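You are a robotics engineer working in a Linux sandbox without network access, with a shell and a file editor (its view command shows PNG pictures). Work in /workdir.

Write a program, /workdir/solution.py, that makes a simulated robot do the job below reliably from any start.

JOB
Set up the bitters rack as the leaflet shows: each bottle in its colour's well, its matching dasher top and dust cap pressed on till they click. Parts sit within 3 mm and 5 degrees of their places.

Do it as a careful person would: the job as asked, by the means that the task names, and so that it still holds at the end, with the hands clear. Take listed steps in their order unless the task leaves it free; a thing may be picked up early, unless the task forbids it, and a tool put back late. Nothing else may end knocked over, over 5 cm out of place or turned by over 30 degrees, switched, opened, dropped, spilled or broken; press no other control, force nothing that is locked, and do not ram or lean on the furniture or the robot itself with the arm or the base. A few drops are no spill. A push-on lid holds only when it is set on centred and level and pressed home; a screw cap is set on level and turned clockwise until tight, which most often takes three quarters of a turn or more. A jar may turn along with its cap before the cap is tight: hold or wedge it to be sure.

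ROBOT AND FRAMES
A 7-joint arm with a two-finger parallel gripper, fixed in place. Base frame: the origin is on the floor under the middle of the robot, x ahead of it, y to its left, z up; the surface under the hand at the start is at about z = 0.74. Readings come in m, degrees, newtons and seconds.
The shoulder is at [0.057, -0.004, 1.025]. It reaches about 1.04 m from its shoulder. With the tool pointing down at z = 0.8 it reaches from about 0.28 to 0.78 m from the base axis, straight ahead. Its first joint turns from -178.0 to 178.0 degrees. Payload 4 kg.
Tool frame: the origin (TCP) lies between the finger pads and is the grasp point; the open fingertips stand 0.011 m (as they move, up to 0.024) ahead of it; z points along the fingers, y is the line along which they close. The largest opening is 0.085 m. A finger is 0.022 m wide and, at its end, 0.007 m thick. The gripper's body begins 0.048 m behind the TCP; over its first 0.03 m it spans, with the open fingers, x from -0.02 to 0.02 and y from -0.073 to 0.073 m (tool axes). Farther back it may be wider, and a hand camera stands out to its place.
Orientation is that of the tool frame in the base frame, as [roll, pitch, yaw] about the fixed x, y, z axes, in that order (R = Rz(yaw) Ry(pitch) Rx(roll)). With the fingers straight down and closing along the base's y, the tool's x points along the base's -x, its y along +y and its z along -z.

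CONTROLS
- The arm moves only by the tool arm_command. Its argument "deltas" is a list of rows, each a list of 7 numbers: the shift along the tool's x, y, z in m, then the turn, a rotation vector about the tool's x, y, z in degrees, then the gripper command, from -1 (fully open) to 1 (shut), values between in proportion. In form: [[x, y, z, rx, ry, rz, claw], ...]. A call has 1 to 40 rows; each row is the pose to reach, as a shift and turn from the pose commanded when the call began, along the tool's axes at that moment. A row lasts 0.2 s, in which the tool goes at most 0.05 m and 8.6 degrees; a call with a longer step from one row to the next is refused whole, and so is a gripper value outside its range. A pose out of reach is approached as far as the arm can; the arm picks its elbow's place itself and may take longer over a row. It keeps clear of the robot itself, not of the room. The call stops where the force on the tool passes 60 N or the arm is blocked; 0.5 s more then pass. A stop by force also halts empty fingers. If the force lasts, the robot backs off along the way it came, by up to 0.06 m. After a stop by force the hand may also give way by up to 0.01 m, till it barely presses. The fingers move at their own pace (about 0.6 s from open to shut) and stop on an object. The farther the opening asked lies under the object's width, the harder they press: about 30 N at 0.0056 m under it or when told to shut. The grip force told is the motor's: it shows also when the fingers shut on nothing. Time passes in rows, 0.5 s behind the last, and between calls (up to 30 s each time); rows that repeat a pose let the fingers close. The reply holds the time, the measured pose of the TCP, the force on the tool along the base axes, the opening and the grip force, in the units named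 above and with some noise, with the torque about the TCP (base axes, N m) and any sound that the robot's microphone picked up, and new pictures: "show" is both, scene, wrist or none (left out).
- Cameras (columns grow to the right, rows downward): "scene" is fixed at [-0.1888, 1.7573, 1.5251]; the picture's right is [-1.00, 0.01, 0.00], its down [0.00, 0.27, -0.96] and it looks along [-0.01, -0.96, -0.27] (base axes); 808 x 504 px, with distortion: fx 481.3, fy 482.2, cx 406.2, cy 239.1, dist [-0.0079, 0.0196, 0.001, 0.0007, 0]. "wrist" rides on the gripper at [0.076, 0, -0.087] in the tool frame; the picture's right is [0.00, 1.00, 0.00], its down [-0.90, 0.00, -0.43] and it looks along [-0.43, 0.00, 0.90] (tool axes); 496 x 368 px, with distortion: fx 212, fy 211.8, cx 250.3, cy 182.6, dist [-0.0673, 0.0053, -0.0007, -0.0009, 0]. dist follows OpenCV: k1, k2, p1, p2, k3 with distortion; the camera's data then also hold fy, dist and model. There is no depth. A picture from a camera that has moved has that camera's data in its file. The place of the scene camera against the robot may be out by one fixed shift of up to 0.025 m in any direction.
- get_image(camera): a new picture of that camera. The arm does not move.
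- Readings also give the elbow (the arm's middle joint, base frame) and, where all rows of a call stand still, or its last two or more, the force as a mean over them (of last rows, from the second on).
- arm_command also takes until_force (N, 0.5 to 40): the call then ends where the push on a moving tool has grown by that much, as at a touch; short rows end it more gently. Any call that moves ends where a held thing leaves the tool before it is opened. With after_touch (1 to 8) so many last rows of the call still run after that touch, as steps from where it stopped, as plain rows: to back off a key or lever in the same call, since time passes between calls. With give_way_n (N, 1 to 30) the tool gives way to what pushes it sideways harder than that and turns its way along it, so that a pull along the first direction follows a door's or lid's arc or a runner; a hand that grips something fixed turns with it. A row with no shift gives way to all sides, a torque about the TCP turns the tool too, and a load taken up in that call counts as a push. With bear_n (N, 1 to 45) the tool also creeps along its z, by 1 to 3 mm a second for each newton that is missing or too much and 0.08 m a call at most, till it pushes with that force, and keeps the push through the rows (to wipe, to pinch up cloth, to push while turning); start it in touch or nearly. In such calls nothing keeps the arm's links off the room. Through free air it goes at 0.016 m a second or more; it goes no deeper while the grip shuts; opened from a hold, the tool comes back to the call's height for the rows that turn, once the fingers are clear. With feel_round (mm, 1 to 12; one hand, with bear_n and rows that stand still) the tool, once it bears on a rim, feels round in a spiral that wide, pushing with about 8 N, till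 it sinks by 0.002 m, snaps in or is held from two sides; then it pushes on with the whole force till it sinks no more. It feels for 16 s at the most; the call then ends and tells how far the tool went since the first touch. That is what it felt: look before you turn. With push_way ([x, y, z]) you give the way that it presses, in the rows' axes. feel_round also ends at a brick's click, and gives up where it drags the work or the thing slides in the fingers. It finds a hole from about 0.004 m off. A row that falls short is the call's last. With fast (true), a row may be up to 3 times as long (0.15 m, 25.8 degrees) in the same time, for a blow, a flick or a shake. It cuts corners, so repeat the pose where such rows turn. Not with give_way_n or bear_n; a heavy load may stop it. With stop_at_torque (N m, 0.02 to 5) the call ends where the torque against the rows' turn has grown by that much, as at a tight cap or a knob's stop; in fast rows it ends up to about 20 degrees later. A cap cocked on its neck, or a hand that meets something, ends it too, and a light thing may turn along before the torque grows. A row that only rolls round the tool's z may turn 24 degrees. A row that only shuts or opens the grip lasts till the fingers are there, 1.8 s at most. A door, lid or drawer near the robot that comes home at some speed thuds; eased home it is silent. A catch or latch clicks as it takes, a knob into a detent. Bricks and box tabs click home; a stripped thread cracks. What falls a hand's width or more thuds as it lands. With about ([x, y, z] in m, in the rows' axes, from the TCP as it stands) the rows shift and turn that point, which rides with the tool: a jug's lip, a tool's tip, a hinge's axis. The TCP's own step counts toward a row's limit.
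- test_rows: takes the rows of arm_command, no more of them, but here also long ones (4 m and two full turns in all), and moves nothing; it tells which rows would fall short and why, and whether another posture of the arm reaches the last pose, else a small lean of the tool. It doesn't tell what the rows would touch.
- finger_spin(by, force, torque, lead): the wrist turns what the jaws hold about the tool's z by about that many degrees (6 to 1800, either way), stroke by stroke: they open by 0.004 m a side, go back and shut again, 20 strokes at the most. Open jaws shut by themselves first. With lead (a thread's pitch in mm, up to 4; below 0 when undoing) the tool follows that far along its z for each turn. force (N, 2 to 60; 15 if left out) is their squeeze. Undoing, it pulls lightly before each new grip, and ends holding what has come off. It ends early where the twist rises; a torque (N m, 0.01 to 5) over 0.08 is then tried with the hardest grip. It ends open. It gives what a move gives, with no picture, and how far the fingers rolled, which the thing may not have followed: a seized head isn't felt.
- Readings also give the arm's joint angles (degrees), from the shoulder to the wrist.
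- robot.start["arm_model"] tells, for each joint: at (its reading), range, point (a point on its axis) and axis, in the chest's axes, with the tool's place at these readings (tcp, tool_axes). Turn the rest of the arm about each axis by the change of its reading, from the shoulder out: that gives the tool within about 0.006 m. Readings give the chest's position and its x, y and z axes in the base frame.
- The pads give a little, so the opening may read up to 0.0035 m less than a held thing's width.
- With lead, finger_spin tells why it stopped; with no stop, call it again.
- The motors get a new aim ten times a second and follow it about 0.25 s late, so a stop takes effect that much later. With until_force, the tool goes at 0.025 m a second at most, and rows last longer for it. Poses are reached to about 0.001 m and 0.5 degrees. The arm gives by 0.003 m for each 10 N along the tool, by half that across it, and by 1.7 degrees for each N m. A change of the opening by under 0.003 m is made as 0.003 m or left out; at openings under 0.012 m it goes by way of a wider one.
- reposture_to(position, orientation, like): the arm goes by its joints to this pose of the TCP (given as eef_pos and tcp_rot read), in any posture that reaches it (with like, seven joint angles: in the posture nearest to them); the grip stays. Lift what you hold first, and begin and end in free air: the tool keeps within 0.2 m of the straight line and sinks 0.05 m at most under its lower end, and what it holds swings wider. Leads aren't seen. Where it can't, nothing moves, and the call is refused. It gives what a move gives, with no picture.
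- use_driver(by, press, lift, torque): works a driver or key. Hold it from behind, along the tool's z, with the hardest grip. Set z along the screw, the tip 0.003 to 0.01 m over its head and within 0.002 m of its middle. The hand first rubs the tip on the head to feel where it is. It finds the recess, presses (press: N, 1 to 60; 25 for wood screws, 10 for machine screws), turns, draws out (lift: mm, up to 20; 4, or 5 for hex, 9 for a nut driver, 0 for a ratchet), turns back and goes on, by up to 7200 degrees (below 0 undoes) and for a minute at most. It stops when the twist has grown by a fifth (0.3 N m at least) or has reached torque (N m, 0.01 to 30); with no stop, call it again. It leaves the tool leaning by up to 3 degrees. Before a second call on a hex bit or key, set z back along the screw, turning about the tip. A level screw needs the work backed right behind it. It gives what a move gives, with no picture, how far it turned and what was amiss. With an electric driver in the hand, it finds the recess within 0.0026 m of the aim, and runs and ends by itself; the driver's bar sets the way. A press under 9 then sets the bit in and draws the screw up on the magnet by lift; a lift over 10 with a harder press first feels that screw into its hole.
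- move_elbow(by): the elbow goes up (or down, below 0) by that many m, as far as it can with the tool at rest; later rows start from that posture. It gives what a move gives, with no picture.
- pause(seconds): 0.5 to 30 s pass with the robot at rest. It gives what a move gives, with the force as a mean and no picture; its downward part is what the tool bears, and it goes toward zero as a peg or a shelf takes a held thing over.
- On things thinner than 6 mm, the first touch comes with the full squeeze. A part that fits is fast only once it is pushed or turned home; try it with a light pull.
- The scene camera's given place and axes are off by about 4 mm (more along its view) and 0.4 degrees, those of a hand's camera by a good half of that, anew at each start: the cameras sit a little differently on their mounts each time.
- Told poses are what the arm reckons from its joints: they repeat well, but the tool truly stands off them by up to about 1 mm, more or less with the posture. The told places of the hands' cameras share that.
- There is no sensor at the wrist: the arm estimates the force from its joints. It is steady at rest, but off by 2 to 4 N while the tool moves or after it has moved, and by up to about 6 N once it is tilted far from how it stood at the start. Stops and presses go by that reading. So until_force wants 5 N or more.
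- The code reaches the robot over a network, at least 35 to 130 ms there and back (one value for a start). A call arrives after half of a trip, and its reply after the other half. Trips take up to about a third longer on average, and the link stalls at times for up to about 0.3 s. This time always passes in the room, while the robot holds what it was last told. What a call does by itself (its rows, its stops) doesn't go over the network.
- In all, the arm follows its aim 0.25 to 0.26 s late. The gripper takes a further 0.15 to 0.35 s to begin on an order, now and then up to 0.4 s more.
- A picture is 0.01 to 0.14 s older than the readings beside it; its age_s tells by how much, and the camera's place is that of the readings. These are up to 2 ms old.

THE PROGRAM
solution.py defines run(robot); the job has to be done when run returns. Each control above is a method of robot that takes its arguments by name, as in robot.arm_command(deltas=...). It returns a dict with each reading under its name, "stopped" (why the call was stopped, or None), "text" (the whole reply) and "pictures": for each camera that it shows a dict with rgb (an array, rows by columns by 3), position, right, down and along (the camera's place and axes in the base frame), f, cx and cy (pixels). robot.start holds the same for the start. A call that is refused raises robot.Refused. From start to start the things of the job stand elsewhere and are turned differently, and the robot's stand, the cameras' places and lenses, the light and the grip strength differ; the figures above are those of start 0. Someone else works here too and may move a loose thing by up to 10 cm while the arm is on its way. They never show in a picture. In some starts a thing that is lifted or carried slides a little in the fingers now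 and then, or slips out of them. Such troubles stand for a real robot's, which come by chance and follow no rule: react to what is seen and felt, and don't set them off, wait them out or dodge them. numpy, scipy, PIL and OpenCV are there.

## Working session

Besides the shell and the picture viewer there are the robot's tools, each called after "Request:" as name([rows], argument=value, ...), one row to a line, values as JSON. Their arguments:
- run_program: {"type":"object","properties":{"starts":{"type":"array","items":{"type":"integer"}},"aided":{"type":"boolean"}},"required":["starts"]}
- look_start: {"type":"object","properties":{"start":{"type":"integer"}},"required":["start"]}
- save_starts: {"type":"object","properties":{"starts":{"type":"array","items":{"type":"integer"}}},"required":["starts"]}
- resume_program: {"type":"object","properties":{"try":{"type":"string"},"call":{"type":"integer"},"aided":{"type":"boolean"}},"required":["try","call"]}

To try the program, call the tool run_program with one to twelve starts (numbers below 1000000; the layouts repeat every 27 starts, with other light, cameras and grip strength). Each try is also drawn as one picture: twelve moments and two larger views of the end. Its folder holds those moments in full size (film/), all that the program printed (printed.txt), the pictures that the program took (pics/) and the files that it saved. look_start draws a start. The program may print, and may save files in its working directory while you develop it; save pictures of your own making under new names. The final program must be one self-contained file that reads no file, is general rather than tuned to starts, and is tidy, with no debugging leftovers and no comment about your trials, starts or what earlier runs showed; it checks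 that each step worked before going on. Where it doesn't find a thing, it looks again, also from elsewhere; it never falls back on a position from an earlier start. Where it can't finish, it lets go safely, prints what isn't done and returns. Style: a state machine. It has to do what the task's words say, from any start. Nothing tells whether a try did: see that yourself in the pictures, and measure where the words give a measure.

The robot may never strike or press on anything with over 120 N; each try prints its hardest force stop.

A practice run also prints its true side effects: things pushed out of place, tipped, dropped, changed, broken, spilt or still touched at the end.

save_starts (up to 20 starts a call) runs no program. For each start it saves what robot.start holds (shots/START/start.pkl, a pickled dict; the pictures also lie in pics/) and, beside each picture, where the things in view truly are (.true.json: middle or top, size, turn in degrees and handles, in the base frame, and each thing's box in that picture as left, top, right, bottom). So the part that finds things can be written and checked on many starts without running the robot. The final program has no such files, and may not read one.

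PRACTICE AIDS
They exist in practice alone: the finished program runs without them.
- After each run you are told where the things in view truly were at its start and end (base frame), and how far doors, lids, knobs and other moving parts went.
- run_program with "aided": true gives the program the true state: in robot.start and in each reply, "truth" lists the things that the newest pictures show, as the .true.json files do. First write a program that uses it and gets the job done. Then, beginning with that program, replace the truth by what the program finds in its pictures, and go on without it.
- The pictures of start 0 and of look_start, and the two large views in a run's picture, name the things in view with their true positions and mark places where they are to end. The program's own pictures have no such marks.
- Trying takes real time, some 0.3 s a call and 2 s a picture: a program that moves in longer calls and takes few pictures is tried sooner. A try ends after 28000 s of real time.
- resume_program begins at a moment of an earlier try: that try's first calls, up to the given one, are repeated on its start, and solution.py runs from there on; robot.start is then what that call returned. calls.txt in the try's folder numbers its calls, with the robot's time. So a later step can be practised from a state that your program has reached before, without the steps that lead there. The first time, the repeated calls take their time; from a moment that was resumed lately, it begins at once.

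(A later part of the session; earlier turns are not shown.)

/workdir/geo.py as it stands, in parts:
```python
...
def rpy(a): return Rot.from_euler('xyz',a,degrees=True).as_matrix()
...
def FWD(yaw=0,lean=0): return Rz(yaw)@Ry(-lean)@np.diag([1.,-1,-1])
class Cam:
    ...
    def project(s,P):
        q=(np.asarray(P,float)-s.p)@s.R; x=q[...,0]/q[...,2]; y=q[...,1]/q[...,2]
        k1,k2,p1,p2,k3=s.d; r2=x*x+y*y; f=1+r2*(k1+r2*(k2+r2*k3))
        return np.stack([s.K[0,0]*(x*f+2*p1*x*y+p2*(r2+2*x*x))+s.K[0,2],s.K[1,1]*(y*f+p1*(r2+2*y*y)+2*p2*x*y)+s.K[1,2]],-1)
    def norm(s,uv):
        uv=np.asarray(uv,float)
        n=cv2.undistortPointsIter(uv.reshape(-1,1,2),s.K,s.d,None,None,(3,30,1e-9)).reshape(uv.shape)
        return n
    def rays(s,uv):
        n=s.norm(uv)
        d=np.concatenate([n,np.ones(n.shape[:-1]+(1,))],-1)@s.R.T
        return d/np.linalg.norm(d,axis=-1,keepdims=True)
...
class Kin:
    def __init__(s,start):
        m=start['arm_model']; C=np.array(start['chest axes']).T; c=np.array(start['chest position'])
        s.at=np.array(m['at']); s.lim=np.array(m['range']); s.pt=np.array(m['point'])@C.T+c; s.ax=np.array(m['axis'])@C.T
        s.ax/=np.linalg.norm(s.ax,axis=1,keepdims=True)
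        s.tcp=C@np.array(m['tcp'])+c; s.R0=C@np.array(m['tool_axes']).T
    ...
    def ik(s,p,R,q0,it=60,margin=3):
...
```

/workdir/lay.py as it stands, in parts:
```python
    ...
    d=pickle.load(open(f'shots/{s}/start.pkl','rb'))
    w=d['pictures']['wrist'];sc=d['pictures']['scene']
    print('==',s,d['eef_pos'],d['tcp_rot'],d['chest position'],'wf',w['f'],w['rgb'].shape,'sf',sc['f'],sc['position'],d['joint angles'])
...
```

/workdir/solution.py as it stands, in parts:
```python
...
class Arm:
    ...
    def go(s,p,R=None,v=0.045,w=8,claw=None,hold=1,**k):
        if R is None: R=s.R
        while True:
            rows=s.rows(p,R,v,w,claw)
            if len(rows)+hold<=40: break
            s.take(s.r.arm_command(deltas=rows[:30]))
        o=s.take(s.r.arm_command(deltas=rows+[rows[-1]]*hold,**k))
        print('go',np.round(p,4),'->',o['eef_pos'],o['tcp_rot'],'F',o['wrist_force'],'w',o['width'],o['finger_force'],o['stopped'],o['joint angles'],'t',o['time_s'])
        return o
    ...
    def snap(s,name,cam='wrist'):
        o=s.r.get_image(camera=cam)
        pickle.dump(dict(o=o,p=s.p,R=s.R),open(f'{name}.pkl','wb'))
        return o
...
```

```bash
cd /workdir; cat > explib.py <<'E'
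class Arm:
    def __init__(s,robot):
        s.r=robot; s.claw=-1; s.take(robot.start); s.n=0; s.k=Kin(robot.start); s.shots={}
    def take(s,o):
        s.o=o; s.p=np.array(o['eef_pos'],float); s.R=rpy(o['tcp_rot']); s.q=np.array(o['joint angles'])
        return o
    def log(s,tag):
        o=s.o; print(tag,o['eef_pos'],o['tcp_rot'],'F',o['wrist_force'],'T',o['wrist_torque'],'w',o['width'],o['finger_force'],o['stopped'],np.round(s.q).astype(int).tolist(),'t',o['time_s'],{k:v for k,v in o.items() if k not in('eef_pos','tcp_rot','wrist_force','wrist_torque','width','finger_force','stopped','joint angles','time_s','text','pictures','truth','elbow','chest position','chest axes')} or '')
    def rows(s,p,R,v=0.045,w=8,claw=None):
        d=s.R.T@(np.array(p)-s.p); rv=Rot.from_matrix(s.R.T@R).as_rotvec(degrees=True)
        n=int(max(1,np.ceil(np.linalg.norm(d)/v),np.ceil(np.linalg.norm(rv)/w)))
        if claw is not None: s.claw=claw
        return [[*map(float,d*k/n),*map(float,rv*k/n),s.claw] for k in range(1,n+1)]
    def go(s,p,R=None,v=0.045,w=8,claw=None,hold=2,**k):
        if R is None: R=s.R
        while True:
            rows=s.rows(p,R,v,w,claw)
            if len(rows)+hold<=40: break
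            s.take(s.r.arm_command(deltas=rows[:30]))
        o=s.take(s.r.arm_command(deltas=rows+[rows[-1]]*hold,**k))
        s.log(f'go {np.round(p,4).tolist()}'); return o
    def jump(s,p,R,like=None):
        if like is None:
            az=np.degrees(np.arctan2(p[1],p[0]-0.06))
            seeds=[[az,40,0,90,0,b,c] for b in(-60,50) for c in(-120,0,120)]
            q,e=s.k.ik(np.array(p),R,seeds)
            like=q[np.argmin(e*1e5+np.abs(q[:,2])+0.3*np.abs(q[:,4]))]
        o=s.take(s.r.reposture_to(position=[float(x) for x in p],orientation=Rot.from_matrix(R).as_euler('xyz',degrees=True).tolist(),like=[float(x) for x in like]))
        s.log(f'jump {np.round(p,4).tolist()} {np.round(like).tolist()}'); return o
    def grip(s,width,n=4):
        s.claw=float(np.clip(1-2*width/0.085,-1,1))
        o=s.take(s.r.arm_command(deltas=[[0,0,0,0,0,0,s.claw]]*n))
        s.log(f'grip {width}'); return o
    def snap(s,name,cam='wrist'):
        o=s.take(s.r.arm_command(deltas=[[0,0,0,0,0,0,s.claw]]*2,show=cam))
        s.shots[name]=o
        pickle.dump(o,open(f'{name}.pkl','wb'))
        return o
    def look(s,target,dist,R,name):
        cam=np.array([0.076,0,-0.087]); al=np.array([-0.43,0,0.9028])
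        p=np.array(target)-R@(cam+al*dist)
        s.go(p,R); return s.snap(name)
E
cat > e2.py <<'E'
def run(robot):
    a=Arm(robot)
    a.jump([0.52,-0.33,0.95],FWD(0,0))
    a.snap('c0')
    for i,y in enumerate([-60,-120,-60,60,120]):
        a.go([0.52,-0.33,0.95],FWD(y,0)); a.snap(f'c{i+1}')
    for i,(y,l) in enumerate([(110,0),(20,0),(-70,0),(-70,35),(20,35)]):
        a.go([0.509,-0.333,0.80],FWD(y,l)); a.snap(f't{i}')
    a.go([0.5,-0.33,0.95],FWD(0,20))
    a.go([0.56,-0.48,0.90],FWD(0,20)); a.snap('k0')
    a.go([0.56,-0.48,0.85],FWD(-20,50)); a.snap('k1')
    a.go([0.55,-0.3,0.98],FWD(0,25))
    a.go([0.63,-0.14,0.92],FWD(0,25)); a.snap('r0')
    a.go([0.63,-0.18,0.84],FWD(0,25)); a.snap('r1')
    a.go([0.60,-0.22,0.84],FWD(20,55)); a.snap('r2')
    a.go([0.581,0.084,0.98],FWD(0,25)); a.snap('b0')
    a.go([0.581,0.084,0.90],FWD(0,0)); a.snap('b1')
    a.go([0.55,0.084,0.89],FWD(-20,50)); a.snap('b2')
    a.go([0.55,0.084,0.95],FWD(0,0))
    a.go([0.581,0.084,0.91],FWD(90,0)); a.snap('b3')
    a.go([0.581,0.02,0.91],FWD(90,0))
    a.go([0.581,0.02,0.85],FWD(90,0)); a.snap('b4')
    a.go([0.581,0.02,0.95],FWD(90,0))
E
cat geo.py explib.py e2.py > solution.py
```

```text
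(no output)
```

Request:
run_program(starts=[7], aided=true)

```text
start 7: the program ran to its end; ended at 90 s after 47 calls; force stops 0; side effects: none; picture: runs/005_start7/film.png
truly, at the start (base frame, m): bitters bottle middle [0.581, 0.084, 0.804], turned -101.0 degrees; bitters bottle middle [0.583, 0.195, 0.804], turned -167.0 degrees; bitters bottle middle [0.401, -0.152, 0.804], turned -18.0 degrees; bitters bottle middle [0.379, -0.057, 0.804], turned 163.0 degrees; dasher top middle [0.745, -0.077, 0.756], turned -95.0 degrees; dust cap middle [0.576, -0.463, 0.777], turned -101.0 degrees; dasher top middle [0.509, -0.333, 0.753], turned 20.0 degrees; dust cap middle [0.567, -0.51, 0.777], turned -101.0 degrees; dasher top middle [0.652, -0.351, 0.753], turned 44.0 degrees; dust cap middle [0.558, -0.557, 0.777], turned -101.0 degrees; dasher top middle [0.346, -0.539, 0.753], turned -171.0 degrees; dust cap middle [0.585, -0.415, 0.777], turned -101.0 degrees
truly, at the end (base frame, m): bitters bottle middle [0.581, 0.084, 0.804], turned -101.0 degrees; bitters bottle middle [0.583, 0.195, 0.804], turned -167.0 degrees; bitters bottle middle [0.401, -0.152, 0.804], turned -18.0 degrees; bitters bottle middle [0.379, -0.057, 0.804], turned 163.0 degrees; dasher top middle [0.745, -0.077, 0.756], turned -95.0 degrees; dust cap middle [0.576, -0.463, 0.777], turned -101.0 degrees; dasher top middle [0.509, -0.333, 0.753], turned 20.0 degrees; dust cap middle [0.567, -0.51, 0.777], turned -101.0 degrees; dasher top middle [0.652, -0.351, 0.753], turned 44.0 degrees; dust cap middle [0.558, -0.557, 0.777], turned -101.0 degrees; dasher top middle [0.346, -0.539, 0.753], turned -171.0 degrees; dust cap middle [0.585, -0.415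, 0.777], turned -101.0 degrees
, 54, -57, 98, 66, 37, -30] t 61.8 {'mean force': [0.1, -0.63, 1.06], "joints allow a turn about the tool's z of": [250.0, -210.0]}
go [0.6, -0.22, 0.84] [0.6003, -0.2206, 0.8403] [-179.7, -55.1, 19.6] F [2.1, 0.0, 4.1] T [-0.35, 0.79, -0.2] w 0.0852 0.1 None [-85, 76, -71, 108, 81, 12, 2] t 65.0 {'mean force': [1.94, 0.41, 4.41], "joints allow a turn about the tool's z of": [330.0, -170.0]}
go [0.581, 0.084, 0.98] [0.5799, 0.0848, 0.9802] [180.0, -25.0, 0.0] F [0.7, 0.6, 2.6] T [-0.22, 0.43, -0.21] w 0.0852 0.1 None [-17, 23, -40, 102, 35, 40, -41] t 68.9 {'mean force': [0.75, 0.66, 3.12], "joints allow a turn about the tool's z of": [220.0, -240.0]}
go [0.581, 0.084, 0.9] [0.5808, 0.0835, 0.9] [-180.0, -0.1, 0.0] F [1.6, -0.4, 2.2] T [0.05, 0.25, -0.03] w 0.0852 0.1 None [-12, 43, -38, 81, 28, 66, -30] t 71.7 {'mean force': [1.57, -0.49, 2.05], "joints allow a turn about the tool's z of": [210.0, -230.0]}
go [0.55, 0.084, 0.89] [0.5505, 0.0838, 0.8893] [-179.9, -49.9, -20.1] F [2.5, 2.6, 2.0] T [-0.17, 0.53, -0.62] w 0.0852 0.0 None [27, 31, -6, 131, 112, 43, -156] t 76.2 {'mean force': [2.27, 2.53, 1.92], "joints allow a turn about the tool's z of": [20.0, -360.0]}
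go [0.55, 0.084, 0.95] [0.5495, 0.0845, 0.9509] [180.0, -0.1, 0.1] F [0.5, 0.3, 0.5] T [0.0, 0.08, -0.14] w 0.0852 0.0 None [-14, 36, -41, 83, 25, 70, -30] t 80.7 {'mean force': [0.28, -0.03, 1.07], "joints allow a turn about the tool's z of": [210.0, -240.0]}
go [0.581, 0.084, 0.91] [0.5816, 0.0834, 0.9098] [179.9, 0.1, 89.9] F [-0.1, -0.4, 2.0] T [-0.08, 0.01, 0.13] w 0.0852 0.0 None [-21, 50, -60, 80, 44, 74, 48] t 84.1 {'mean force': [-0.23, -0.31, 2.01], "joints allow a turn about the tool's z of": [300.0, -140.0]}
go [0.581, 0.02, 0.91] [0.5806, 0.0203, 0.9096] [-179.7, 0.0, 89.9] F [0.0, -1.3, 1.9] T [0.18, -0.03, 0.03] w 0.0852 0.1 None [-28, 50, -61, 81, 44, 75, 55] t 86.5 {'mean force': [0.22, -1.85, 2.13], "joints allow a turn about the tool's z of": [310.0, -130.0]}
go [0.581, 0.02, 0.85] [0.5806, 0.0201, 0.8497] [179.8, 0.0, 89.9] F [0.5, -1.2, 2.2] T [0.27, 0.22, -0.11] w 0.0852 0.1 None [-28, 54, -57, 86, 48, 67, 52] t 87.8 {'mean force': [0.74, -1.19, 1.37], "joints allow a turn about the tool's z of": [310.0, -140.0]}
go [0.581, 0.02, 0.95] [0.5813, 0.02, 0.9503] [180.0, 0.0, 90.0] F [-0.2, -0.4, 1.5] T [0.02, -0.05, -0.23] w 0.0852 0.1 None [-28, 47, -62, 77, 41, 79, 57] t 90.4 {'mean force': [-0.3, -0.27, 2.47], "joints allow a turn about the tool's z of": [310.0, -130.0]}
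```

```bash
cd /workdir; cut -c1-200 runs/005_start7/printed.txt | sed 's/T \[[^]]*\]//; s/{.*//' | head -22; ls -la --time-style=full-iso runs/005_start7 runs/005_start7/pics | awk '{print $7,$9}' | grep -v json | head -60 | tr '\n' ' '; python3 -c "
import pickle
print(pickle.load(open('runs/005_start7/c0.pkl','rb'))['text'])"
```

```text
jump [0.52, -0.33, 0.95] [-41.0, 40.0, -10.0, 68.0, 7.0, 73.0, 31.0] [0.5198, -0.3301, 0.9497] [-179.9, 0.1, 0.2] F [0.9, -0.1, 1.1]  w 0.0852 0.2 None [-40, 40, -8, 68, 6, 73, 32
go [0.52, -0.33, 0.95] [0.5203, -0.33, 0.9497] [180.0, -0.1, -60.3] F [0.7, 0.5, 1.4]  w 0.0852 0.1 None [-32, 39, 6, 68, -4, 73, -22] t 10.7 
go [0.52, -0.33, 0.95] [0.52, -0.3303, 0.9505] [-179.7, -0.1, -119.9] F [-0.1, 0.5, 1.5]  w 0.0852 0.1 None [-26, 39, 19, 69, -13, 74, -75] t 14.2 
go [0.52, -0.33, 0.95] [0.5199, -0.3297, 0.9499] [180.0, 0.0, -60.3] F [1.0, -1.0, 3.6]  w 0.0852 0.1 None [-33, 39, 6, 68, -4, 73, -22] t 17.8 
go [0.52, -0.33, 0.95] [0.52, -0.3296, 0.9498] [-179.7, -0.1, 60.2] F [1.5, 0.0, 1.2]  w 0.0852 0.1 None [-47, 41, -22, 67, 15, 75, 86] t 23.1 
go [0.52, -0.33, 0.95] [0.5197, -0.3306, 0.9503] [180.0, 0.0, 120.1] F [-0.7, -1.1, 0.9]  w 0.0852 0.1 None [-53, 44, -37, 67, 26, 77, 139] t 26.6 
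go [0.509, -0.333, 0.8] [0.5087, -0.3328, 0.7991] [180.0, 0.1, 110.1] F [0.1, -0.7, 1.4]  w 0.0852 0.0 None [-53, 52, -30, 80, 29, 55, 126] t 29.4 
go [0.509, -0.333, 0.8] [0.5097, -0.3332, 0.7995] [-179.7, 0.0, 19.9] F [0.3, -1.0, 2.2]  w 0.0852 0.1 None [-41, 49, -8, 80, 7, 52, 52] t 33.8 
go [0.509, -0.333, 0.8] [0.5084, -0.3328, 0.8] [-179.7, -0.3, -69.9] F [0.1, 0.1, 1.6]  w 0.0852 0.1 None [-28, 48, 16, 82, -15, 52, -22] t 38.1 
go [0.509, -0.333, 0.8] [0.5093, -0.3335, 0.8001] [179.5, -34.8, -69.8] F [0.7, 2.3, 2.7]  w 0.0852 0.1 None [2, 47, 38, 112, -11, 4, -39] t 41.1 
go [0.509, -0.333, 0.8] [0.5089, -0.3332, 0.8002] [179.7, -35.0, 20.2] F [0.2, -0.3, 2.5]  w 0.0852 0.1 None [-92, 75, -74, 98, 61, 40, 27] t 45.6 
go [0.5, -0.33, 0.95] [0.4993, -0.3299, 0.9505] [-180.0, -20.3, -0.1] F [1.6, 1.2, 2.0]  w 0.0852 0.1 None [-84, 50, -75, 91, 48, 58, 3] t 48.4 
go [0.56, -0.48, 0.9] [0.5604, -0.48, 0.8991] [-179.8, -19.7, -0.1] F [2.2, -0.7, 3.8]  w 0.0852 0.1 None [-73, 66, -68, 57, 50, 69, 24] t 50.2 
go [0.56, -0.48, 0.85] [0.5603, -0.4803, 0.8499] [-180.0, -50.2, -19.9] F [1.6, 1.8, 2.2]  w 0.0852 0.1 None [-68, 50, -20, 98, 66, -16, -30] t 53.9 
go [0.55, -0.3, 0.98] [0.5494, -0.2996, 0.9804] [179.9, -24.9, 0.2] F [0.0, 1.3, 1.2]  w 0.0852 0.1 None [-79, 49, -77, 89, 49, 56, -1] t 57.5 
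go [0.63, -0.14, 0.92] [0.6315, -0.14, 0.9206] [179.9, -25.3, -0.2] F [1.3, -0.6, 2.9]  w 0.0852 0.0 None [-54, 47, -64, 96, 58, 44, -29] t 59.5 
go [0.63, -0.18, 0.84] [0.6292, -0.1794, 0.8391] [179.9, -24.7, 0.2] F [-0.5, -1.0, 1.1]  w 0.0852 0.0 None [-55, 54, -57, 98, 66, 37, -30] t 61.8 
go [0.6, -0.22, 0.84] [0.6003, -0.2206, 0.8403] [-179.7, -55.1, 19.6] F [2.1, 0.0, 4.1]  w 0.0852 0.1 None [-85, 76, -71, 108, 81, 12, 2] t 65.0 
go [0.581, 0.084, 0.98] [0.5799, 0.0848, 0.9802] [180.0, -25.0, 0.0] F [0.7, 0.6, 2.6]  w 0.0852 0.1 None [-17, 23, -40, 102, 35, 40, -41] t 68.9 
go [0.581, 0.084, 0.9] [0.5808, 0.0835, 0.9] [-180.0, -0.1, 0.0] F [1.6, -0.4, 2.2]  w 0.0852 0.1 None [-12, 43, -38, 81, 28, 66, -30] t 71.7 
go [0.55, 0.084, 0.89] [0.5505, 0.0838, 0.8893] [-179.9, -49.9, -20.1] F [2.5, 2.6, 2.0]  w 0.0852 0.0 None [27, 31, -6, 131, 112, 43, -156] t 76.2 
go [0.55, 0.084, 0.95] [0.5495, 0.0845, 0.9509] [180.0, -0.1, 0.1] F [0.5, 0.3, 0.5]  w 0.0852 0.0 None [-14, 36, -41, 83, 25, 70, -30] t 80.7 
    08:38:07.149142231 . 08:34:25.673134598 .. 08:37:08.623611592 b0.pkl 08:37:15.857080712 b1.pkl 08:37:25.230024209 b2.pkl 08:37:40.292800735 b3.pkl 08:37:48.116733326 b4.pkl 08:34:46.697296965 c0.pkl 08:34:53.797135567 c1.pkl 08:35:01.665135838 c2.pkl 08:35:09.720571473 c3.pkl 08:35:20.297921570 c4.pkl 08:35:26.822271679 c5.pkl 00:00:00.000000000 calls.txt 08:38:07.121142230 film 00:00:00.000000000 film.png 08:36:25.052925821 k0.pkl 08:36:34.307060525 k1.pkl 08:37:48.094019950 pics 08:37:50.589141660 printed.txt 08:36:47.531491674 r0.pkl 08:36:52.352616249 r1.pkl 08:36:59.137513197 r2.pkl 08:34:25.682319312 solution.py 08:35:34.473136969 t0.pkl 08:35:45.121109938 t1.pkl 08:35:55.705956596 t2.pkl 08:36:04.717138011 t3.pkl 08:36:14.049615144 t4.pkl       08:37:48.094019950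 . 08:38:07.149142231 .. 00:00:00.000000000 000_scene.png 00:00:00.000000000 000_wrist.png 00:00:00.000000000 003_wrist.png 00:00:00.000000000 005_wrist.png 00:00:00.000000000 008_wrist.png 00:00:00.000000000 010_wrist.png 00:00:00.000000000 013_wrist.png 00:00:00.000000000 015_wrist.png 00:00:00.000000000 018_wrist.png 00:00:00.000000000 020_wrist.png 00:00:00.000000000 023_wrist.png 00:00:00.000000000 026_wrist.png 00:00:00.000000000 028_wrist.png 00:00:00.000000000 032_wrist.png 00:00:00.000000000 035_wrist.png 00:00:00.000000000 039_wrist.png 00:00:00.000000000 041_wrist.png 00:00:00.000000000 044_wrist.png 00:00:00.000000000 046_wrist.png 00:00:00.000000000 049_wrist.png 00:00:00.000000000 051_wrist.png 00:00:00.000000000 056_wrist.png 00:00:00.000000000 059_wrist.png time_s: 8.1
eef_pos: [0.52, -0.3299, 0.9499]
tcp_rot: [-179.9, 0.1, 0.3]
wrist_force: [0.7, 0.2, 1.3]
mean force: [0.8, 0.05, 1.2]
wrist_torque: [-0.01, 0.26, -0.01]
width: 0.0852
finger_force: 0.1
joint angles: [-40.1, 39.6, -8.5, 67.5, 5.7, 73.4, 32.2]
elbow: [0.2609, -0.177, 1.3492]
joints allow a turn about the tool's z of: [240.0, -170.0]
chest position: [0.0001, -0.0, 1.0248]
chest axes: [[1.0, 0.0, 0.0], [0.0, 1.0, 0.0], [0.0, 0.0, 1.0]]
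```

```bash
cd /workdir; cat > showp.py <<'E'
import sys,cv2,numpy as np,pickle
out,sc,cols,d=sys.argv[1],float(sys.argv[2]),int(sys.argv[3]),sys.argv[4]
ims=[]
for f in sys.argv[5:]:
    o=pickle.load(open(f'{d}/{f}.pkl','rb')); o=o.get('o',o)
    i=list(o['pictures'].values())[0]['rgb'][...,::-1]
    i=cv2.resize(i,None,fx=sc,fy=sc,interpolation=cv2.INTER_CUBIC); cv2.putText(i,f,(5,15),0,.5,(255,255,255)); ims.append(i)
while len(ims)%cols: ims.append(ims[0]*0)
cv2.imwrite(out,np.vstack([np.hstack(ims[i:i+cols]) for i in range(0,len(ims),cols)]))
E
python3 showp.py tmp/a.png 1 4 runs/005_start7 c0 c2 t0 t1 t2 t3 t4 k0 k1 r0 r1 r2 b0 b1 b2 b4
```

```text
(no output)
```

View /workdir/tmp/a.png

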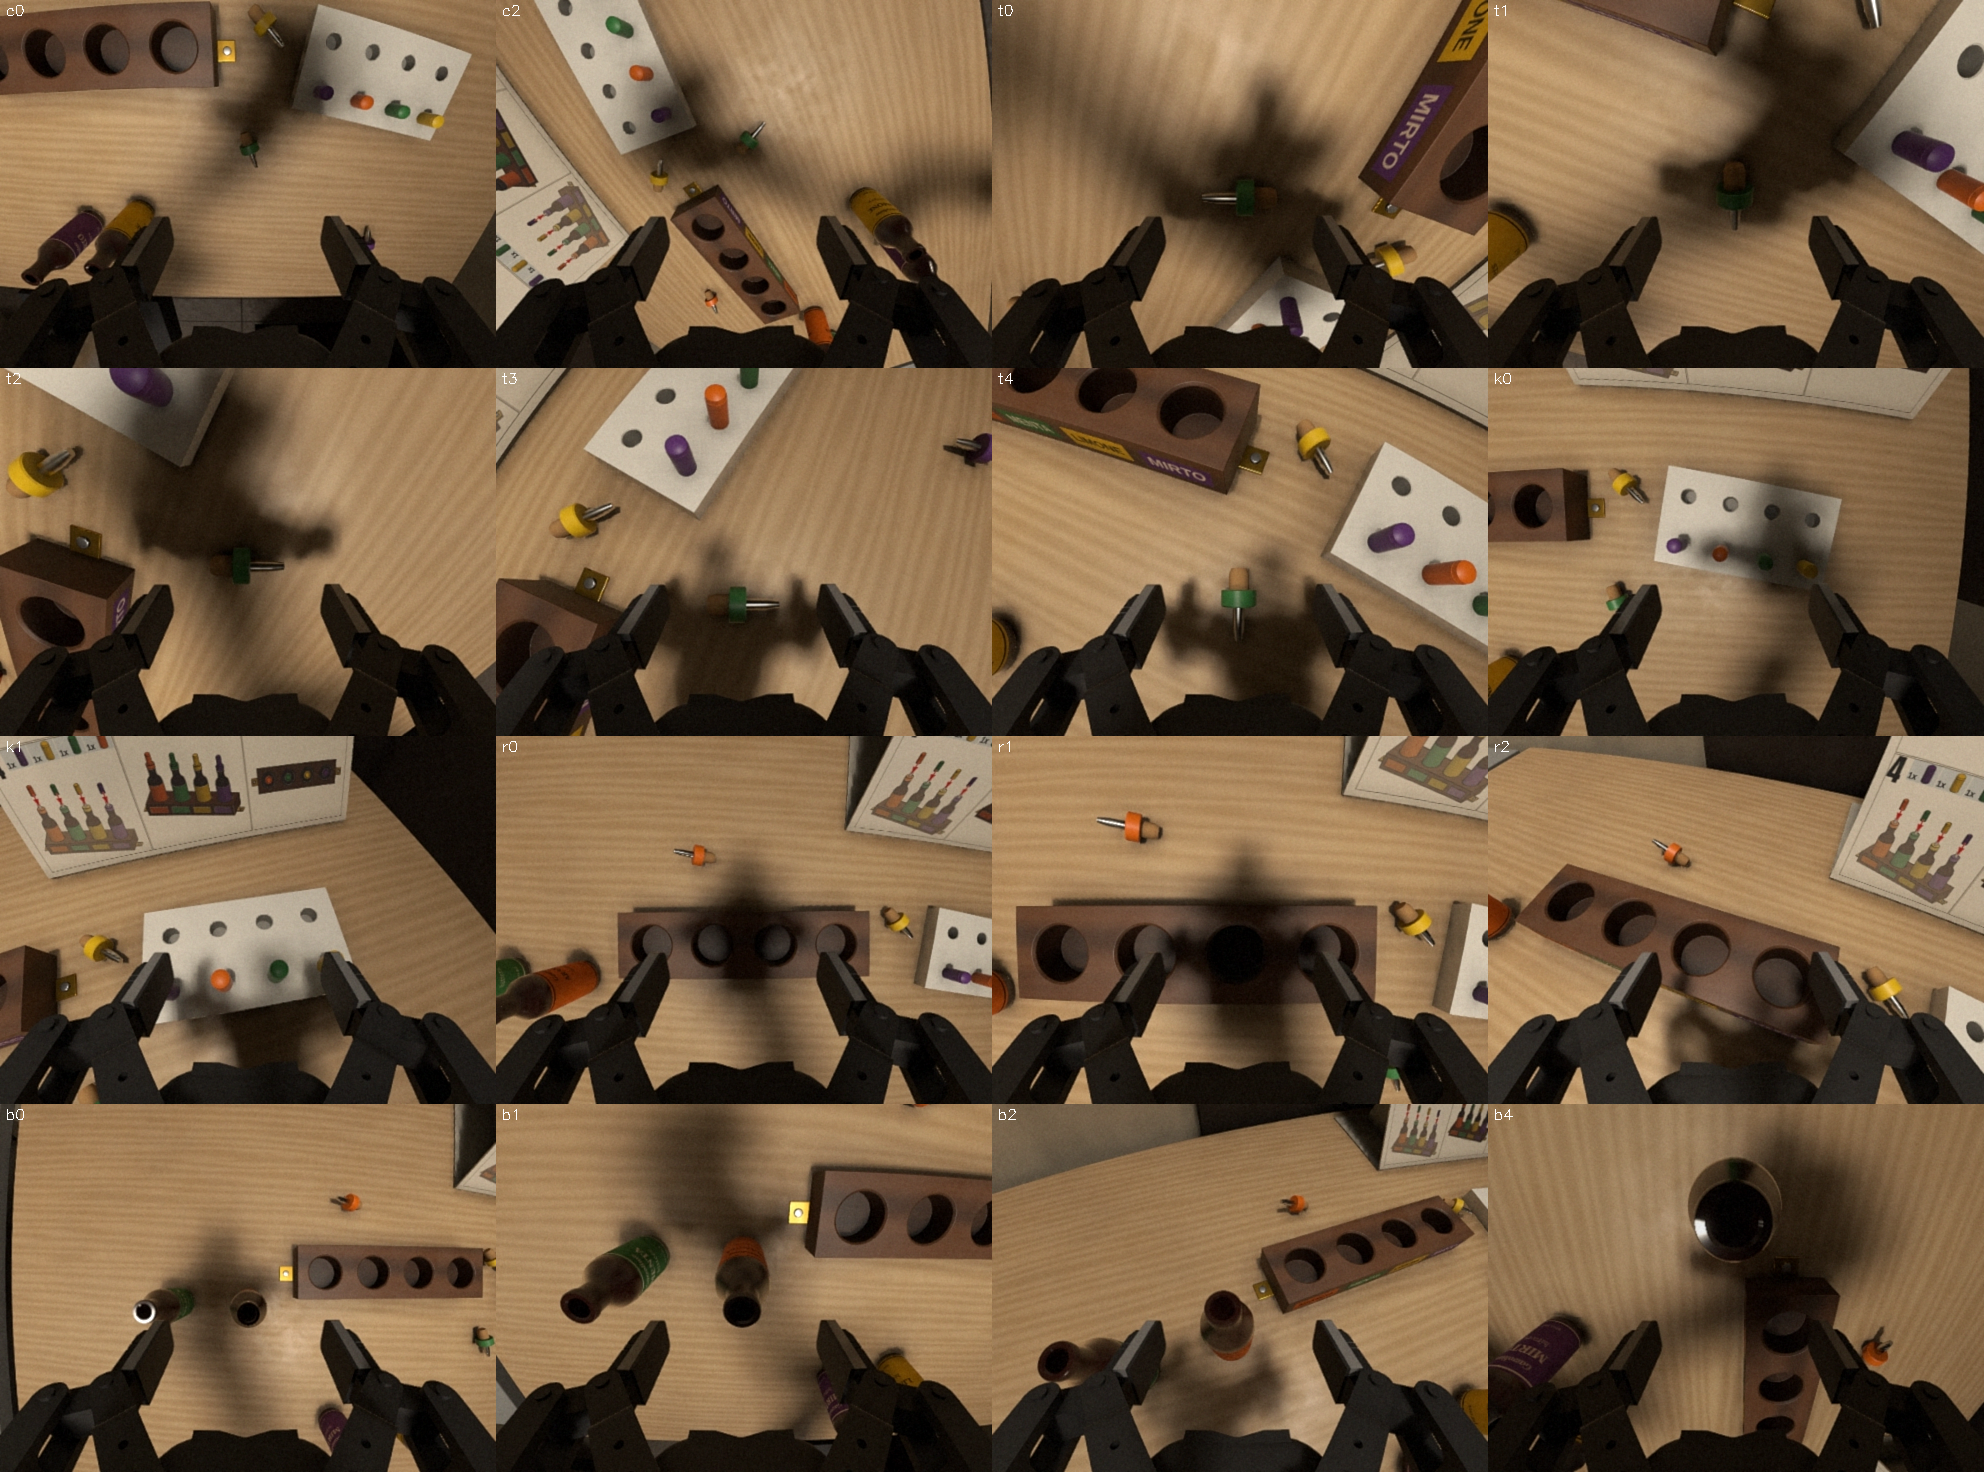

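```bash
cd /workdir; cat > ba.py <<'E'
from geo import *
import glob,sys,os
from scipy.optimize import least_squares
np.set_printoptions(precision=4,suppress=True,linewidth=150)
def load(d):
    S={}
    for f in sorted(glob.glob(d+'/*.pkl')):
        o=pickle.load(open(f,'rb'))
        if 'pictures' in o and 'wrist' in o['pictures']: S[os.path.basename(f)[:-4]]=o
    return S
def corrected(pic,x):
    c=Cam(pic); c.p=c.p+c.R@x[:3]; c.R=c.R@Rot.from_rotvec(x[3:6]).as_matrix(); return c
if __name__=='__main__':
    S=load(sys.argv[1]); names=list(S); C=[Cam(S[n]['pictures']['wrist']) for n in names]
    for n,c in zip(names,C):
        R=rpy(S[n]['tcp_rot']); print(n,R.T@(c.p-S[n]['eef_pos']),R.T@c.R[:,2]) if n in names[:6] else 0
    g=np.array([c.rgb.mean(2) for c in C]); mask=(np.percentile(g,85,axis=0)>60).astype(np.uint8); mask=cv2.erode(mask,np.ones((9,9)))
    sift=cv2.SIFT_create(contrastThreshold=0.02); F=[]
    for c in C:
        im=cv2.resize(cv2.cvtColor(c.rgb,cv2.COLOR_RGB2GRAY),None,fx=2,fy=2,interpolation=cv2.INTER_CUBIC)
        k,d=sift.detectAndCompute(im,cv2.resize(mask,None,fx=2,fy=2,interpolation=0)); F.append((np.array([p.pt for p in k])/2-0.25-0.125,d))
    M=[]
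    for i in range(len(C)):
        for j in range(i):
            if np.linalg.norm(C[i].p-C[j].p)<0.03: continue
            m=cv2.BFMatcher().knnMatch(F[i][1],F[j][1],k=2); m=[a for a,b in m if a.distance<0.75*b.distance]
            for a in m:
                u,v=F[i][0][a.queryIdx],F[j][0][a.trainIdx]; d1,d2=C[i].rays(u),C[j].rays(v)
                t=np.linalg.lstsq(np.c_[d1,-d2],C[j].p-C[i].p,rcond=None)[0]; P1,P2=C[i].p+t[0]*d1,C[j].p+t[1]*d2
                if t.min()>0.05 and t.max()<0.7 and np.linalg.norm(P1-P2)<0.006 and P1[2]>0.73: M.append((i,j,*C[i].norm(u),*C[j].norm(v)))
    M=np.array(M); print(len(M)); I,J=M[:,0].astype(int),M[:,1].astype(int)
    Rs=np.array([c.R for c in C]); ps=np.array([c.p for c in C])
    def res(x,ret=False):
        R=Rs@Rot.from_rotvec(x[3:6]).as_matrix(); p=ps+Rs@x[:3]+x[6:].reshape(-1,3)
        d1=np.einsum('nij,nj->ni',R[I],np.c_[M[:,2:4],np.ones(len(M))]); d2=np.einsum('nij,nj->ni',R[J],np.c_[M[:,4:6],np.ones(len(M))])
        n=np.cross(d1,d2); b=p[J]-p[I]; nn=(n*n).sum(1)
        t1=(np.cross(b,d2)*n).sum(1)/nn; t2=(np.cross(b,d1)*n).sum(1)/nn
        e=(b*n).sum(1)/np.sqrt(nn)/np.hypot(t1,t2)*212
        if ret: return e,p[I]+t1[:,None]*d1
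        return np.r_[e/0.4,x[6:]/0.0003]
    r=least_squares(res,np.zeros(6+3*len(C)),loss='cauchy',x_scale=1e-3)
    e,P=res(r.x,True); print('t mm',r.x[:3]*1e3,'rot deg',np.degrees(r.x[3:6]),'med',np.median(abs(e)),np.median(abs(res(r.x*0,True)[0])))
    cov=np.linalg.inv(r.jac.T@r.jac); print('sd',np.sqrt(np.diag(cov))[:6]*[1e3,1e3,1e3,57,57,57]); print(np.abs(r.x[6:]).max())
    print(np.histogram(P[abs(e)<.5,2],np.arange(0.734,0.80,0.002)))
    np.save(sys.argv[1]+'/cal.npy',r.x[:6])
    cv2.imwrite('tmp/a.png',cv2.resize((np.median([c.rgb for c in C],0)[190:,:,::-1]/255)**0.6*255,None,fx=3,fy=3,interpolation=cv2.INTER_CUBIC))
E
python3 ba.py runs/005_start7
```

```text
b0 [ 0.0761  0.0003 -0.0865] [-0.429  -0.0008  0.9033]
b1 [ 0.0761  0.0002 -0.0868] [-0.429   0.0004  0.9033]
b2 [ 0.0757 -0.0002 -0.0865] [-0.4291 -0.0015  0.9032]
b3 [ 0.0754  0.0003 -0.0865] [-0.4293  0.0017  0.9032]
b4 [ 0.0755  0.0006 -0.0872] [-0.4288  0.0022  0.9034]
c0 [ 0.0759 -0.0002 -0.0865] [-0.4293  0.0001  0.9032]
1272
t mm [ 1.1972 -0.0496  2.7218] rot deg [-0.0896  0.3304  0.2085] med 0.30916538333870436 1.583732796977084
sd [0.1987 0.2087 0.3487 0.0344 0.0246 0.0331]
0.0021728602918091255
(array([ 4,  4, 10, 10, 13, 19, 10,  9, 24, 20, 38, 28, 24, 34, 35, 22, 28, 18, 19, 21, 29, 21, 25, 15, 16, 19, 19, 16, 16, 11, 18, 31, 32]), array([0.734, 0.736, 0.738, 0.74 , 0.742, 0.744, 0.746, 0.748, 0.75 , 0.752, 0.754, 0.756, 0.758, 0.76 , 0.762, 0.764, 0.766, 0.768, 0.77 , 0.772,
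       0.774, 0.776, 0.778, 0.78 , 0.782, 0.784, 0.786, 0.788, 0.79 , 0.792, 0.794, 0.796, 0.798, 0.8  ]))[ WARN:0@16.188] global loadsave.cpp:1063 imwrite_ Unsupported depth image for selected encoder is fallbacked to CV_8U.
```

View /workdir/tmp/a.png

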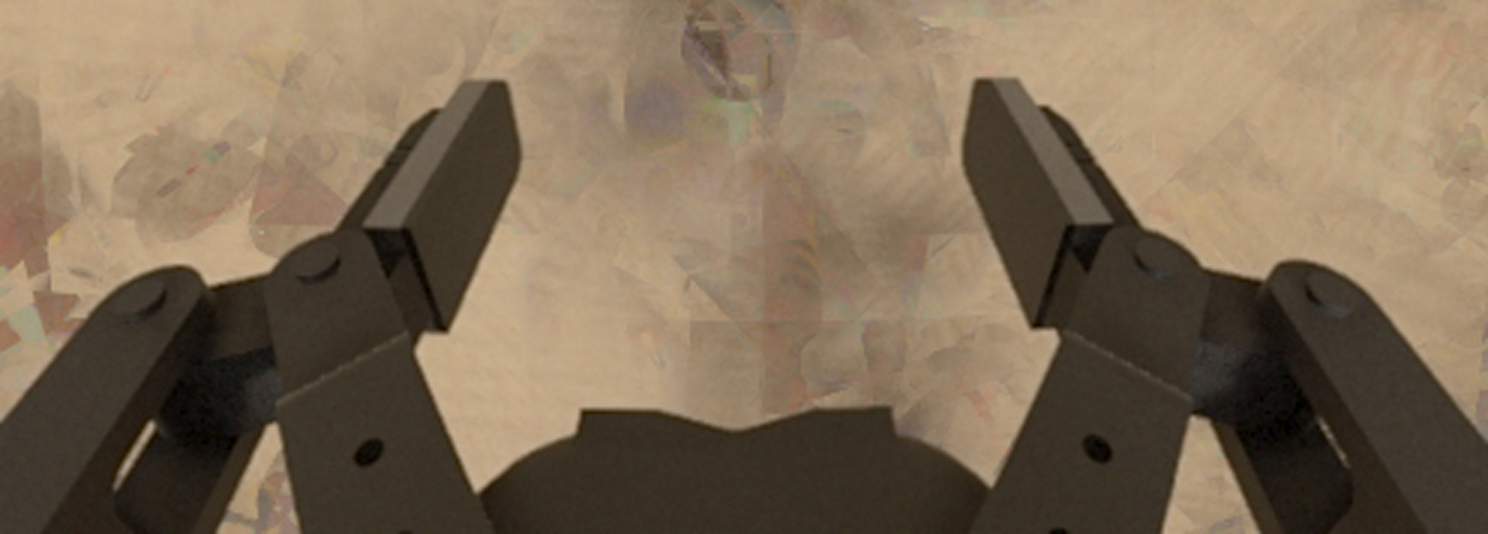

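```bash
cd /workdir; python3 - <<'E'
from ba import *
S=load('runs/005_start7')
X=[]
for n,o in S.items():
    c=Cam(o['pictures']['wrist']); R=rpy(o['tcp_rot'])
    t=R.T@(c.p-o['eef_pos']); M=R.T@c.R
    X.append((n,t,M,R))
t0=np.mean([x[1] for x in X],0); M0=Rot.from_matrix([x[2] for x in X]).mean().as_matrix()
print(t0,M0)
for n,t,M,R in X: print(n,(t-t0)*1e3,R@(t-t0)*1e3,Rot.from_matrix(M@M0.T).as_rotvec(degrees=True),S[n]['pictures']['wrist']['age_s'])
E
sed 's/Rs=np.array(\[c.R for c in C\]); ps=np.array(\[c.p for c in C\])/TR=np.array([rpy(S[n]["tcp_rot"]) for n in names]); TP=np.array([S[n]["eef_pos"] for n in names]); M0=Rot.from_matrix([a.T@c.R for a,c in zip(TR,C)]).mean().as_matrix(); t0=np.mean([a.T@(c.p-p) for a,p,c in zip(TR,TP,C)],0); Rs=TR@M0; ps=TP+TR@t0/; s/np.save.*/print(r.cost,r.x[6:].std())/' ba.py > ba2.py; python3 ba2.py runs/005_start7 2>&1 | egrep -v "^[bc][0-9]|array|0.774|WARN"; sed -i 's/np.save(sys/print(r.cost,r.x[6:].std()); np.save(sys/' ba.py;  python3 ba.py runs/005_start7 2>&1 | egrep -v "^[bc][0-9]|array|0.774|WARN"
```

```text
[ 0.0758  0.     -0.0867] [[ 0.0007 -0.903  -0.4295]
 [ 1.      0.0008  0.    ]
 [ 0.0003 -0.4295  0.903 ]]
b0 [0.2484 0.2088 0.2041] [ 0.3118 -0.2083 -0.08  ] [0.0254 0.0316 0.058 ] 0.037
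b1 [ 0.2366  0.1523 -0.1089] [ 0.2364 -0.1523  0.1093] [-0.0223  0.0366 -0.0077] 0.039
b2 [-0.1078 -0.2315  0.2002] [ 0.158   0.1891 -0.2111] [0.0763 0.0258 0.0413] 0.022
b3 [-0.3654  0.2714  0.1271] [ 0.271  -0.3661 -0.126 ] [-0.116   0.0139  0.0205] 0.037
b4 [-0.2665  0.5247 -0.572 ] [ 0.5222 -0.2664  0.5743] [-0.1338  0.0449 -0.0037] 0.027
c0 [ 0.0352 -0.2008  0.1261] [ 0.0339  0.2012 -0.1258] [-0.0047  0.0139  0.0018] 0.034
c1 [-0.0517 -0.2062 -0.2094] [0.1533 0.1474 0.2093] [ 0.0522 -0.0489 -0.0119] 0.045
c2 [-0.1257 -0.3339 -0.0092] [ 0.3521 -0.0574  0.0108] [ 0.053  -0.1163 -0.017 ] 0.046
c3 [ 0.2058 -0.3181 -0.1415] [ 0.3783 -0.0211  0.1415] [ 0.0839 -0.0685 -0.0219] 0.017
c4 [-0.0495  0.1982 -0.2119] [ 0.1479 -0.1426  0.2108] [-0.0305  0.0588 -0.0542] 0.04
c5 [-0.3409  0.3581  0.0585] [ 0.4807 -0.1153 -0.0585] [-0.0876 -0.0481  0.0553] 0.04
k0 [0.1735 0.1765 0.213 ] [ 0.2351 -0.1762 -0.1426] [ 0.0283  0.0389 -0.0331] 0.027
k1 [-0.2283 -0.1591  0.1162] [ 0.0003  0.1691 -0.2496] [0.0242 0.0608 0.0747] 0.025
r0 [0.1118 0.1863 0.2149] [ 0.1919 -0.1873 -0.1465] [-0.0006 -0.0106 -0.0228] 0.034
r1 [0.4311 0.1189 0.1   ] [ 0.4338 -0.1176  0.0895] [ 0.0068  0.0106 -0.0042] 0.026
r2 [-0.0345 -0.1111  0.2311] [ 0.1218  0.1626 -0.1602] [-0.0089  0.0202  0.0179] 0.033
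t0 [-0.3645  0.2518 -0.0733] [ 0.3617 -0.2557  0.074 ] [-0.1109 -0.0123 -0.0413] 0.032
t1 [ 0.1813  0.2078 -0.144 ] [ 0.2414 -0.1344  0.1429] [ 0.0453  0.0204 -0.0597] 0.032
t2 [ 0.0888 -0.3654 -0.1448] [0.3726 0.0426 0.1472] [ 0.0616 -0.0443 -0.0155] 0.022
t3 [ 0.0874 -0.6351 -0.0352] [0.6153 0.1679 0.0742] [ 0.093  -0.0903  0.0173] 0.024
t4 [ 0.135  -0.0936  0.0591] [0.1036 0.1375 0.0286] [-0.0348  0.0629  0.0063] 0.047
1272
t mm [1.3057 0.2356 2.3915] rot deg [-0.1316  0.3092  0.2177] med 0.3147808938267216 1.521358470398174
sd [0.2013 0.2077 0.3654 0.0341 0.0249 0.0324]
0.0009642167572856505
766.9966565941916 0.0002822486571886319
1272
t mm [ 1.1972 -0.0496  2.7218] rot deg [-0.0896  0.3304  0.2085] med 0.30916538333870436 1.583732796977084
sd [0.1987 0.2087 0.3487 0.0344 0.0246 0.0331]
0.0021728602918091255
763.7900591371586 0.0004929738242057621
```

```bash
cd /workdir; cat >> geo.py <<'E'
MOUNT_P=np.array([0.0758,0,-0.0867]); _a=np.arcsin(0.4297)
MOUNT_R=np.array([[0,1,0],[-np.cos(_a),0,-np.sin(_a)],[-np.sin(_a),0,np.cos(_a)]]).T
def toolcam(o,x=np.zeros(6)):
    c=Cam(o['pictures']['wrist']); R=rpy(o['tcp_rot']); c.tR=R; c.tp=np.array(o['eef_pos'])
    c.p=c.tp+R@(MOUNT_P+MOUNT_R@x[:3]); c.R=R@MOUNT_R@Rot.from_rotvec(x[3:6]).as_matrix(); return c
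def crop(c,P,up,half,n=480,gamma=0.6):
    P=np.array(P,float); v=P-c.p; v/=np.linalg.norm(v); up=np.array(up,float); up=up-v*(up@v); up/=np.linalg.norm(up); r=np.cross(v,up)
    g=np.linspace(-half,half,n); Q=P+g[None,:,None]*r-g[:,None,None]*up
    uv=c.project(Q).astype(np.float32); im=cv2.remap(c.rgb,uv[...,0],uv[...,1],cv2.INTER_CUBIC)
    im=((im/255.)**gamma*255).astype(np.uint8)[...,::-1].copy()
    def pr(X):
        d=np.asarray(X)-c.p; Y=c.p+d*((P-c.p)@v/(d@v))[...,None]-P
        return np.stack([(Y@r/half+1)*(n-1)/2,(1-Y@up/half)*(n-1)/2],-1)
    return im,pr
E
sed -i 's/C=\[Cam(S\[n\]\[.pictures.\]\[.wrist.\]) for n in names\]/C=[toolcam(S[n]) for n in names]/' ba.py; python3 ba.py runs/005_start7 2>&1 | egrep -v "^[bc][0-9]|array|0.774|WARN"
python3 - <<'E'
from ba import *
S=load('runs/005_start7'); x=np.load('runs/005_start7/cal.npy'); C={n:toolcam(o,x) for n,o in S.items()}
a=-np.array([np.cos(np.radians(20)),np.sin(np.radians(20)),0])
ims=[crop(C[n],[0.509,-0.333,0.753],a,0.03)[0] for n in('t0','t3','t4')]+[crop(C['t2'],[0.652,-0.351,0.753],[0,0,1],0.03)[0]]
ims2=[crop(C[n],P,[0,0,1],h)[0] for n,P,h in(('t3',[0.585,-0.415,0.785],0.03),('t4',[0.576,-0.463,0.785],0.03),('b2',[0.583,0.195,0.83],0.06),('c2',[0.401,-0.152,0.804],0.07))]
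for i in ims+ims2:
    for k in range(0,480,40): cv2.line(i,(k,0),(k,8),(255,255,255)); cv2.line(i,(0,k),(8,k),(255,255,255))
cv2.imwrite('tmp/a.png',np.vstack([np.hstack(ims),np.hstack(ims2)]))
E
```

```text
1261
t mm [1.3268 0.1007 2.4046] rot deg [-0.139   0.3082  0.1828] med 0.30612806996189385 1.5264961372855526
sd [0.1943 0.2047 0.3558 0.034  0.0241 0.0322]
0.0009524421604975205
747.4610669461754 0.0002642010760645178
```

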